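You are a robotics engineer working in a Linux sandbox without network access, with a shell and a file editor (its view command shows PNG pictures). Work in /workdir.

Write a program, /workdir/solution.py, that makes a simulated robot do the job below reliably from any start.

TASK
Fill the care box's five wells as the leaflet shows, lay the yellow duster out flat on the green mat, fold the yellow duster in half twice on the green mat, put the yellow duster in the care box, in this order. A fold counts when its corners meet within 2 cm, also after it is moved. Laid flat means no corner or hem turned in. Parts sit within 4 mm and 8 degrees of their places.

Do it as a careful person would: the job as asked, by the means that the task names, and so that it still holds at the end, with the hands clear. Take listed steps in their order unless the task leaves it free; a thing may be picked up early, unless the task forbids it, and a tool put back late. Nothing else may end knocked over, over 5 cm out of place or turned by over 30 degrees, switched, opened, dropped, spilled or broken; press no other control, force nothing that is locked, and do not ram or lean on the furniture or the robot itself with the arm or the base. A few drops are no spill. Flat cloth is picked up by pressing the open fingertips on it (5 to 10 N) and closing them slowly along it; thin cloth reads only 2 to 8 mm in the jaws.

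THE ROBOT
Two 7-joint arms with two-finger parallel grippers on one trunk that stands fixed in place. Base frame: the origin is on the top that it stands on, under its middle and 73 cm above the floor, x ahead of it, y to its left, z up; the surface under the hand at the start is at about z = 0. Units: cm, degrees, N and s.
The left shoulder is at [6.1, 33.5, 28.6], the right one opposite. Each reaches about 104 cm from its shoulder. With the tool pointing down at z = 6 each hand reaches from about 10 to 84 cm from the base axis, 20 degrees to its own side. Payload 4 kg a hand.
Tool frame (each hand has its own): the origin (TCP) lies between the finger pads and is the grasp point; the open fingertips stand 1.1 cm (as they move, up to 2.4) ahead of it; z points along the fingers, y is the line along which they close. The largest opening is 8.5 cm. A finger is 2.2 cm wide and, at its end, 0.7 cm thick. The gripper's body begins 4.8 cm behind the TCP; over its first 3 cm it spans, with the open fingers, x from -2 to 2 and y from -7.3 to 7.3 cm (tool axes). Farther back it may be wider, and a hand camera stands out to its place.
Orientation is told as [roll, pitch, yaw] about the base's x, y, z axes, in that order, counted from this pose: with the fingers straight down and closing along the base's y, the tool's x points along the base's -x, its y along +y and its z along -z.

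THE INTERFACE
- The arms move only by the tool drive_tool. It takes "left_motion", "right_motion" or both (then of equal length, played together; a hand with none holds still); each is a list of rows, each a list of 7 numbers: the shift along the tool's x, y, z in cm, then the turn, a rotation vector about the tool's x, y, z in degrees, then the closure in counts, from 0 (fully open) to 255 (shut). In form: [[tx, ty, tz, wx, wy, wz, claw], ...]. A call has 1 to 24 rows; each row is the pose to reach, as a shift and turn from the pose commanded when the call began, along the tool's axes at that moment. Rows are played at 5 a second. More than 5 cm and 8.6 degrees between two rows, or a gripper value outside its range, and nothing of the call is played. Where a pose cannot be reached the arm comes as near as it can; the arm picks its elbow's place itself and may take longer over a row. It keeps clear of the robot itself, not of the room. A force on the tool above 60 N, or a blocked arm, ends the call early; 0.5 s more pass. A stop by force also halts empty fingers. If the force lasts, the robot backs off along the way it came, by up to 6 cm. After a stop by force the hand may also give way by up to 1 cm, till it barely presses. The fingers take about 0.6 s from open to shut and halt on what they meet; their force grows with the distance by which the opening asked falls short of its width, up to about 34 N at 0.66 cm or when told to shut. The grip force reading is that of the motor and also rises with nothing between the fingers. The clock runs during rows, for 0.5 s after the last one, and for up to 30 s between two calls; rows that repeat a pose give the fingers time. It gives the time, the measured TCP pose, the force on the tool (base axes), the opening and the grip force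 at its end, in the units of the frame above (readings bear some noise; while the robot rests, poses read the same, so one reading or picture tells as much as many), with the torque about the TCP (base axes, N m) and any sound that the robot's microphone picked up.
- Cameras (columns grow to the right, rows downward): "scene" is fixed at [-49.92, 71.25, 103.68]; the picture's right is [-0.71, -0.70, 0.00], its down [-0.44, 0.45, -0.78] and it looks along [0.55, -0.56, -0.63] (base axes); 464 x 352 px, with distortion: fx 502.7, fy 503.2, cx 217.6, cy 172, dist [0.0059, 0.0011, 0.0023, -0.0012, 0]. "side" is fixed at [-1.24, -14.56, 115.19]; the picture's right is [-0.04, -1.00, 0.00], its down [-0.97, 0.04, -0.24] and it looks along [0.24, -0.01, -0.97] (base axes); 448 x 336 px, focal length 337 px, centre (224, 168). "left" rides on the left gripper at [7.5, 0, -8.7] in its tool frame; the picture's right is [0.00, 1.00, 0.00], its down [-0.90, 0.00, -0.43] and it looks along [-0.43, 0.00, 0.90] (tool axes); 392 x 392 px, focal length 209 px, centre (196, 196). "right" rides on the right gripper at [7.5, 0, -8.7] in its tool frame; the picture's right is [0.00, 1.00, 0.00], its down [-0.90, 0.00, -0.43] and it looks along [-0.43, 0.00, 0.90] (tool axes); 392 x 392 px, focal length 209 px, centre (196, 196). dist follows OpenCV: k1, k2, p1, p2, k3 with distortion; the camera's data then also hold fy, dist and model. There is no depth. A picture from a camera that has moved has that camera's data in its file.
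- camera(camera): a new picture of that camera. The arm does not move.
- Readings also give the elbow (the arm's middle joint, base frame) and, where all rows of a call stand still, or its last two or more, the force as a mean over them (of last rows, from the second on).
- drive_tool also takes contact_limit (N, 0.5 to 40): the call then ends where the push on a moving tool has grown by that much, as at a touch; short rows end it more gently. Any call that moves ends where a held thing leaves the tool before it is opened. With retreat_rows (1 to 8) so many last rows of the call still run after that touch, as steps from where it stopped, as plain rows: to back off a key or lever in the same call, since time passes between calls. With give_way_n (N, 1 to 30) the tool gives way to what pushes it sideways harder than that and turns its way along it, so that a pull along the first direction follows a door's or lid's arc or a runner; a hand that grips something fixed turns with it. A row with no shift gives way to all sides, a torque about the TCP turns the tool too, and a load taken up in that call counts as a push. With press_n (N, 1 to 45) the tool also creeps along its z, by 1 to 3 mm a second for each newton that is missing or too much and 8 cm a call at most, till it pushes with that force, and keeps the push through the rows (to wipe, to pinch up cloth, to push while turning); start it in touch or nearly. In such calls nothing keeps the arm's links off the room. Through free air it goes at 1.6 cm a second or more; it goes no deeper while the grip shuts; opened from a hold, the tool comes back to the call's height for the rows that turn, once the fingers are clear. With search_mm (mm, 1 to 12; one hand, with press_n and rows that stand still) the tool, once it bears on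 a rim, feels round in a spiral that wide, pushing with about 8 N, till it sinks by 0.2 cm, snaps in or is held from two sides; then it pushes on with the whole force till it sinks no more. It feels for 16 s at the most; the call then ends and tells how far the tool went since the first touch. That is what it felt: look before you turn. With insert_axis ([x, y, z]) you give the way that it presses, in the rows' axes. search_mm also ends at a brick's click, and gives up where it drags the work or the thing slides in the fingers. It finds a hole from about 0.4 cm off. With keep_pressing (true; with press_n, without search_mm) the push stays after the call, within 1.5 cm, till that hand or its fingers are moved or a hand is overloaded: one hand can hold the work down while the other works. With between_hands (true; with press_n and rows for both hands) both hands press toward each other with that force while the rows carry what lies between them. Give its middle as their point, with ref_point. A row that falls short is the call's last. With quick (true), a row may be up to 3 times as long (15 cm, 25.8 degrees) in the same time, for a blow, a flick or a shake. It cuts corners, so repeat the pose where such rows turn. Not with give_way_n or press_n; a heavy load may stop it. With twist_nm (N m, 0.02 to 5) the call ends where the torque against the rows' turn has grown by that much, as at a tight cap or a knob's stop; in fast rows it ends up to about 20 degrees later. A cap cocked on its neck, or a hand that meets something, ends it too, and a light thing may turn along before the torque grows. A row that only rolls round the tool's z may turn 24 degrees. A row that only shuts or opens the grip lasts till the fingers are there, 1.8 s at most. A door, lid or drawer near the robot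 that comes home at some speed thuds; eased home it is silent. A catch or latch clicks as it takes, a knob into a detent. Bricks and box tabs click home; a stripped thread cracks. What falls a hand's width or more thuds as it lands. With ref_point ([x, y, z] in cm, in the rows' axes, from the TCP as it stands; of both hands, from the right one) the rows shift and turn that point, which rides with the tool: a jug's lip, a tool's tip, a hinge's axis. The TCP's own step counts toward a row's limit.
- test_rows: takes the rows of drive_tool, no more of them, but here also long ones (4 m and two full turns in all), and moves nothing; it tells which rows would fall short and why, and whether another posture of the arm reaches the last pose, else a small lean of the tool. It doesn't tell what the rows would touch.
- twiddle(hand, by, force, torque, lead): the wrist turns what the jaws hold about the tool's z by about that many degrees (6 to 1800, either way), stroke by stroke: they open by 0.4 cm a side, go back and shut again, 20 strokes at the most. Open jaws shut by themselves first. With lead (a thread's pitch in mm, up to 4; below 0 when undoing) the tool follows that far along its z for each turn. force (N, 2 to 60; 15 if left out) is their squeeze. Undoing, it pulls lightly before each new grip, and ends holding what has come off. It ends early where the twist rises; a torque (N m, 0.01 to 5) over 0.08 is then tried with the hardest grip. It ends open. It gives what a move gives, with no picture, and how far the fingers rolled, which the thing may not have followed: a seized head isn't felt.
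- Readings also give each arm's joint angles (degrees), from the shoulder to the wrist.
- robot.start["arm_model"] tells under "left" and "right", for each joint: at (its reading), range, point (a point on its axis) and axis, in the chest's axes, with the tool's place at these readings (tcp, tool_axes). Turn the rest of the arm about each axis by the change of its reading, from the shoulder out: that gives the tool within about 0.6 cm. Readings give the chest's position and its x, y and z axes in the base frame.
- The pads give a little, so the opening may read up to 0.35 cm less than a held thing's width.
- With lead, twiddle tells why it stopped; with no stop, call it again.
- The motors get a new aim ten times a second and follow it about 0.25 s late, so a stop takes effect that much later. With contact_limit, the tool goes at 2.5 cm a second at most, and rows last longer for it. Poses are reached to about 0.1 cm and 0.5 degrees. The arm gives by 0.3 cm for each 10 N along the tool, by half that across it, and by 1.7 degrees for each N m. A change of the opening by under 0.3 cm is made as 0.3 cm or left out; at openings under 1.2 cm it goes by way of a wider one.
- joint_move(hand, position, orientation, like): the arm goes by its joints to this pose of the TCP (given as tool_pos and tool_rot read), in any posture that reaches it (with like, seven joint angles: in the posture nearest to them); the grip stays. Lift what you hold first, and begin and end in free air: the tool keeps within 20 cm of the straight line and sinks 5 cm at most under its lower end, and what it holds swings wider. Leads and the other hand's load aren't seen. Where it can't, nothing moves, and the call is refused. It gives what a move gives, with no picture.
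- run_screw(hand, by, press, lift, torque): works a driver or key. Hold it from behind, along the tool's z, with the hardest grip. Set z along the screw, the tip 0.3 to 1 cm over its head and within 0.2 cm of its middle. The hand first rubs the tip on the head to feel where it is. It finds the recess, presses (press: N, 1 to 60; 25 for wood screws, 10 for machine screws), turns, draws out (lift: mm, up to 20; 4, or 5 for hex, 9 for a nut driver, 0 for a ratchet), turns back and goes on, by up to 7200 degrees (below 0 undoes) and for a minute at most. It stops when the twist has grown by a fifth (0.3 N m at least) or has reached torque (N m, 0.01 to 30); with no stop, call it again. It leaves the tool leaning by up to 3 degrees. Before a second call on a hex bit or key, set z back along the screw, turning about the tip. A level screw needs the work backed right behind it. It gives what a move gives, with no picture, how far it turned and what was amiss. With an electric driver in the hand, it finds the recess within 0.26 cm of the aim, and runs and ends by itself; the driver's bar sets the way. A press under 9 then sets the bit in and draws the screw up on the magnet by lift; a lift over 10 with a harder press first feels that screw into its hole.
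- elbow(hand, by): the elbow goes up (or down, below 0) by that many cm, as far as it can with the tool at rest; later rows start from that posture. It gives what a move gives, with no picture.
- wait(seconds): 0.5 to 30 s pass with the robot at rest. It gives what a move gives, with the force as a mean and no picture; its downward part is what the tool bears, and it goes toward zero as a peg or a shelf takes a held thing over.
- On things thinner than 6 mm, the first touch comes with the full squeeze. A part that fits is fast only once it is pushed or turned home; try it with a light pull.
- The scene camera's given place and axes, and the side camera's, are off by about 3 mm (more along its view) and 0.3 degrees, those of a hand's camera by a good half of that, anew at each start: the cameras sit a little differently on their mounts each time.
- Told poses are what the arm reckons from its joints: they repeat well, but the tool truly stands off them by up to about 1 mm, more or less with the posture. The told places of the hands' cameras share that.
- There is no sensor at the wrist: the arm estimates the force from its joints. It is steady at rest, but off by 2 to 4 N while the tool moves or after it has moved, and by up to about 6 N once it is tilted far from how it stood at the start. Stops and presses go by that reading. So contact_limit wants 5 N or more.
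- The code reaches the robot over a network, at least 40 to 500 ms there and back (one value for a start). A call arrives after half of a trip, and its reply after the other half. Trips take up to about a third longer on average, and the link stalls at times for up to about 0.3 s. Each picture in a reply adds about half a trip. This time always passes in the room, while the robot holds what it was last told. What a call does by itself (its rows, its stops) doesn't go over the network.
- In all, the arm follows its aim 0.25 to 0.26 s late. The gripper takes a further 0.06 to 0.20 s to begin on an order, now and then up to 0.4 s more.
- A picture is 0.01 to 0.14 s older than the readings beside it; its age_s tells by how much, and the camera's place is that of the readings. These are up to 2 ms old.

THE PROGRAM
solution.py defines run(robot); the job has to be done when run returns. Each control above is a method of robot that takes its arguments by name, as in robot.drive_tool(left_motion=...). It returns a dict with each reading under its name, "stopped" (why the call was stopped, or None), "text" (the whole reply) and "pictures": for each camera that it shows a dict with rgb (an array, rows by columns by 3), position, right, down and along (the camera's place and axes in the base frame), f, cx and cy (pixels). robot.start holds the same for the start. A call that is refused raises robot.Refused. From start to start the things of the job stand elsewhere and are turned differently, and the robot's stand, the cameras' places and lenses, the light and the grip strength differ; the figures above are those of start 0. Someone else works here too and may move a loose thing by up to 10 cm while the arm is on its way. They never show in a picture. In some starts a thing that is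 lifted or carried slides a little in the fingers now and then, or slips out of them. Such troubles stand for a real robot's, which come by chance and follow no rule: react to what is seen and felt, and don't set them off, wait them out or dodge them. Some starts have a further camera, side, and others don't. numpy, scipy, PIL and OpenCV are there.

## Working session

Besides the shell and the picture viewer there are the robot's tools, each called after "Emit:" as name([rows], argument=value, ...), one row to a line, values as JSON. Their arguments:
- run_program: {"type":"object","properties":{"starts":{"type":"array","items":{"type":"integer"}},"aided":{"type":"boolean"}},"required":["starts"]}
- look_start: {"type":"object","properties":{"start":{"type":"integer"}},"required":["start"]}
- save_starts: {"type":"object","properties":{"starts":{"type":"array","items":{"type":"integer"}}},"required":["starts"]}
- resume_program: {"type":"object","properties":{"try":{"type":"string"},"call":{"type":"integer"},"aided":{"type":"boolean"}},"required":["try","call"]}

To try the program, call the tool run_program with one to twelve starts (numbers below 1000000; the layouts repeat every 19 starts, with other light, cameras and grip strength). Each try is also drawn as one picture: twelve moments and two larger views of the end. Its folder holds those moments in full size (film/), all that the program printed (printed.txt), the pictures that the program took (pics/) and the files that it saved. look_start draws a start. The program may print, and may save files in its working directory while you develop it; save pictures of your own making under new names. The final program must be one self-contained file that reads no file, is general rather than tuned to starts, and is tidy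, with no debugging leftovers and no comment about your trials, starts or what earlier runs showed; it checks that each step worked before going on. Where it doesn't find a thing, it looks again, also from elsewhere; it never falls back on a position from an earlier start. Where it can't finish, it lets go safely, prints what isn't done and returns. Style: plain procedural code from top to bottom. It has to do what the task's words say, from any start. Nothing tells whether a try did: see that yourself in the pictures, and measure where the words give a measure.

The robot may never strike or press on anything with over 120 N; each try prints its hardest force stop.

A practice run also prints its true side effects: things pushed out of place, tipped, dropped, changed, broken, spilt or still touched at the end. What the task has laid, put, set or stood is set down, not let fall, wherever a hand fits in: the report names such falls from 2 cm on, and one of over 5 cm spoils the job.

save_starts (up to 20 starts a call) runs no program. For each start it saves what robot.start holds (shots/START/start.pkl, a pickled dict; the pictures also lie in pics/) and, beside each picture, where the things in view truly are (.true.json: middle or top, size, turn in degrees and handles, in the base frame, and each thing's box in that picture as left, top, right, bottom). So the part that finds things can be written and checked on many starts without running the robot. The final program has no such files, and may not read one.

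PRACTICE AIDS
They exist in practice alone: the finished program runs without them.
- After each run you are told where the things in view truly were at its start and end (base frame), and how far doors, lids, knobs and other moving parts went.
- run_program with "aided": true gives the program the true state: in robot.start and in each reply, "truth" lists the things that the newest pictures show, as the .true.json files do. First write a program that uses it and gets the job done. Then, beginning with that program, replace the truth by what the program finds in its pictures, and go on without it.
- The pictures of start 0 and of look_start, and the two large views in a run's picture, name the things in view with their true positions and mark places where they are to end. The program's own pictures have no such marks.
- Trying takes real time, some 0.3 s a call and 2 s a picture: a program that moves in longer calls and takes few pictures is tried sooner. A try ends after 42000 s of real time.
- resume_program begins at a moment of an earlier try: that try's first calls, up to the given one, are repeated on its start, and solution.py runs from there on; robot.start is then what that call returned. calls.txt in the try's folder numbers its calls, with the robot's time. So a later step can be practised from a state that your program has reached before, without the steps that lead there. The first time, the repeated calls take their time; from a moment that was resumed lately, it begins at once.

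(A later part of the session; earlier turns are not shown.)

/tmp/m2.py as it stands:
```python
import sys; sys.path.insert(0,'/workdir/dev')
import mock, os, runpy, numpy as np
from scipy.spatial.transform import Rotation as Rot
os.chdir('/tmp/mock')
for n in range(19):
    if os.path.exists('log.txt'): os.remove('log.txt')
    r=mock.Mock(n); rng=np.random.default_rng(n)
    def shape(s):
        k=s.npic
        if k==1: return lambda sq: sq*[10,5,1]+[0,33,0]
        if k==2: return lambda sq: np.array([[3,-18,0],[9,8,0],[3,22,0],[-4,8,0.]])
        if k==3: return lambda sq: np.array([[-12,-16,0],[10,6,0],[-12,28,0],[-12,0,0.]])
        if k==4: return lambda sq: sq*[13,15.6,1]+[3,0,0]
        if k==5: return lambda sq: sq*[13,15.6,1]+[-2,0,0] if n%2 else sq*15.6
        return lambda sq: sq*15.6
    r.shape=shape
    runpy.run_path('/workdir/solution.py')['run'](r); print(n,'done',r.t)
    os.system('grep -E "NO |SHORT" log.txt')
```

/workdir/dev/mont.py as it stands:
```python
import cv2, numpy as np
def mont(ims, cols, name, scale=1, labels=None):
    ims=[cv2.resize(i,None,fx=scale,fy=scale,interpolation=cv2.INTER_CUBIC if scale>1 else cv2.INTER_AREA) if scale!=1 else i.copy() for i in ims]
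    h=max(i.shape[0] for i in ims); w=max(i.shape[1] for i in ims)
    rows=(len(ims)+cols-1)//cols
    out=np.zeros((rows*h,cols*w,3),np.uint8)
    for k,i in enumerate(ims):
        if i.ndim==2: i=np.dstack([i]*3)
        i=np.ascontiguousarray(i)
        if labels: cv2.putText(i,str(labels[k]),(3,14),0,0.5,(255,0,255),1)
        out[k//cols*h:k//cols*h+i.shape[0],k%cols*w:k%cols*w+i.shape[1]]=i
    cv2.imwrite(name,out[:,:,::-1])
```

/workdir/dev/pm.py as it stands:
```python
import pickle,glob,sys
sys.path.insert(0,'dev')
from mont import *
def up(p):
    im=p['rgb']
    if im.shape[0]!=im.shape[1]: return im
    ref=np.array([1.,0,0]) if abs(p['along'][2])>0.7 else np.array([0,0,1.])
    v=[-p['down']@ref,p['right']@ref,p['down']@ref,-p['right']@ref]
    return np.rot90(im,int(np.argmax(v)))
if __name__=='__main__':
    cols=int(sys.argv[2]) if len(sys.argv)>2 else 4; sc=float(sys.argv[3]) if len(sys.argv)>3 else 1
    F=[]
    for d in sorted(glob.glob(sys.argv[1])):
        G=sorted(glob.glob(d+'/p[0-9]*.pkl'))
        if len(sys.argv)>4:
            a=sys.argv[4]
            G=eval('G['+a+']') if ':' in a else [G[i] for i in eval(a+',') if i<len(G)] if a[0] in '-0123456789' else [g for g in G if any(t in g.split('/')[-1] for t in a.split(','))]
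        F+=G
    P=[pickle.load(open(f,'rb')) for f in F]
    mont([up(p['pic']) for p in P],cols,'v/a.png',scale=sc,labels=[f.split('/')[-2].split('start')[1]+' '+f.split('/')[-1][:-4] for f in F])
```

```bash
cd /workdir; for d in runs/018* runs/019*; do tail -1 $d/solution.py; cut -c17-150 $d/log.txt; done; python3 dev/pm.py 'runs/01[89]*' 4 0.95
```

```text
ARGS = (3.0, 18, {'left': -18, 'right': 14})
tart duster ([[36.6, 36.7, 1.1], [35.8, 6.0, 0.7], [36.7, 5.2, 0.8], [36.9, 36.3, 0.3]], 2.4, 0.49)
inch left [50.09, 20.78, 2.99] F [-2.3, -2.6, 19.4] gap 0.2 gf 43.5 q [ -6  57 -35  83  25  65 -33]
inch right [38.65, 21.35, 3.02] F [-2.0, 0.3, 17.3] gap 0.49 gf 9.8 q [ 67  56   4  73  13  46 -74]
inched duster ([[37.7, 35.4, 0.9], [35.4, 8.0, 0.6], [35.7, 7.4, 0.6], [38.0, 35.4, 0.3]], 2.0, 0.45)
HORT right [37.7 33.  19. ] [37.5 32.8 18. ] [58.2, 41.4, -7.6, 86.1, 3.9, 11.5, -71.1] ['stops so far: 1']
ang duster ([[36.7, 35.8, 2.5], [37.3, 32.8, 1.9], [37.4, 33.1, 1.3], [37.7, 34.9, 1.4]], 18.0, 0.09)
left [49.99, 34.56, 19.09] F [-1.9, -2.4, 2.5] gap 0.2 gf 44.4 q [-22  43 -38  77  21  86 -17]
right [37.45, 32.84, 18.03] F [3.1, 2.3, -0.5] gap 0.43 gf 7.8 q [ 58  41  -8  86   4  12 -71]
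aid duster ([[36.4, 21.3, 1.6], [36.1, 20.0, 0.3], [37.2, 21.9, 0.3], [37.0, 22.0, 0.6]], 3.3, 0.25)
HORT left [50.1  7.5 18. ] [50.2  7.6 17.2] [8.6, 51.6, -37.9, 63.6, 17.5, 87.7, -42.0] ['stops so far: 1']
old2 duster ([[35.9, 21.3, 1.4], [35.8, 19.9, 0.3], [36.8, 21.9, 0.3], [36.5, 22.0, 0.5]], 3.2, 0.26)
PREAD [0.4, 1.3, 1.5, 1.8, 2.2, 2.2]
ARGS = (5.0, 16, {'left': -12, 'right': 20}, 5)
tart duster ([[36.6, 36.7, 1.1], [35.8, 6.0, 0.7], [36.7, 5.2, 0.8], [36.9, 36.3, 0.3]], 2.4, 0.49)
inch left [49.91, 20.96, 2.95] F [-2.8, 1.3, 18.4] gap 0.53 gf 10.1 q [ -6  53 -34  90  27  57 -37]
ar duster ([[38.6, 36.7, 1.1], [38.0, 5.8, 0.6], [39.0, 5.1, 0.7], [38.7, 36.3, 0.3]], 2.2, 0.47)
ent duster ([[39.8, 35.9, 1.1], [39.4, 6.3, 0.6], [40.4, 5.5, 0.7], [39.8, 35.6, 0.3]], 7.0, 0.44)
ear duster ([[38.9, 34.8, 1.1], [39.1, 6.9, 0.5], [40.4, 5.5, 0.8], [39.7, 35.5, 0.3]], 7.0, 0.44)
ang duster ([[36.8, 37.5, 4.3], [38.4, 34.0, 3.6], [49.1, 27.7, 0.6], [44.7, 34.3, 0.3]], 18.9, 0.14)
left [49.89, 34.52, 19.21] F [-1.5, -0.6, 2.2] gap 0.43 gf 5.7 q [-24  38 -38  84  21  78 -17]
right [37.44, 33.1, 19.17] F [0.9, 1.4, 0.6] gap 0.23 gf 28.7 q [ 68  40   4  88  13   9 -86]
laid duster ([[37.4, 21.6, 0.5], [36.1, 18.4, 0.3], [47.9, 20.7, 0.3], [49.7, 26.0, 0.3]], 3.7, 0.31)
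fold2 duster ([[37.5, 21.6, 0.6], [36.1, 18.5, 0.3], [47.9, 20.7, 0.3], [49.7, 26.1, 0.3]], 3.5, 0.32)
SPREAD [3.4, 5.7, 10.4, 12.0, 13.0, 15.6]
```

View /workdir/v/a.png

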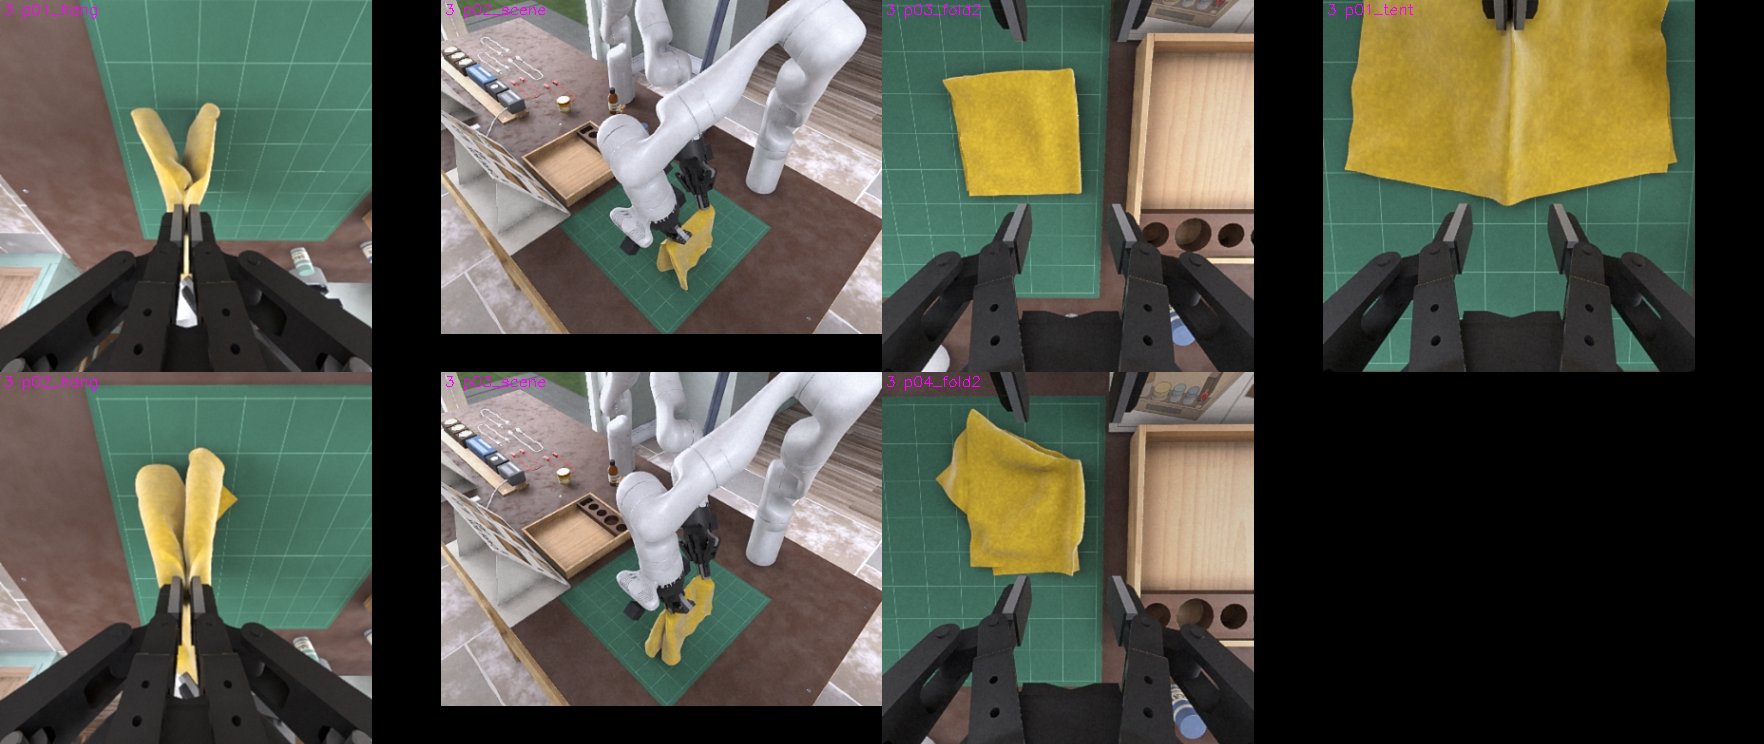

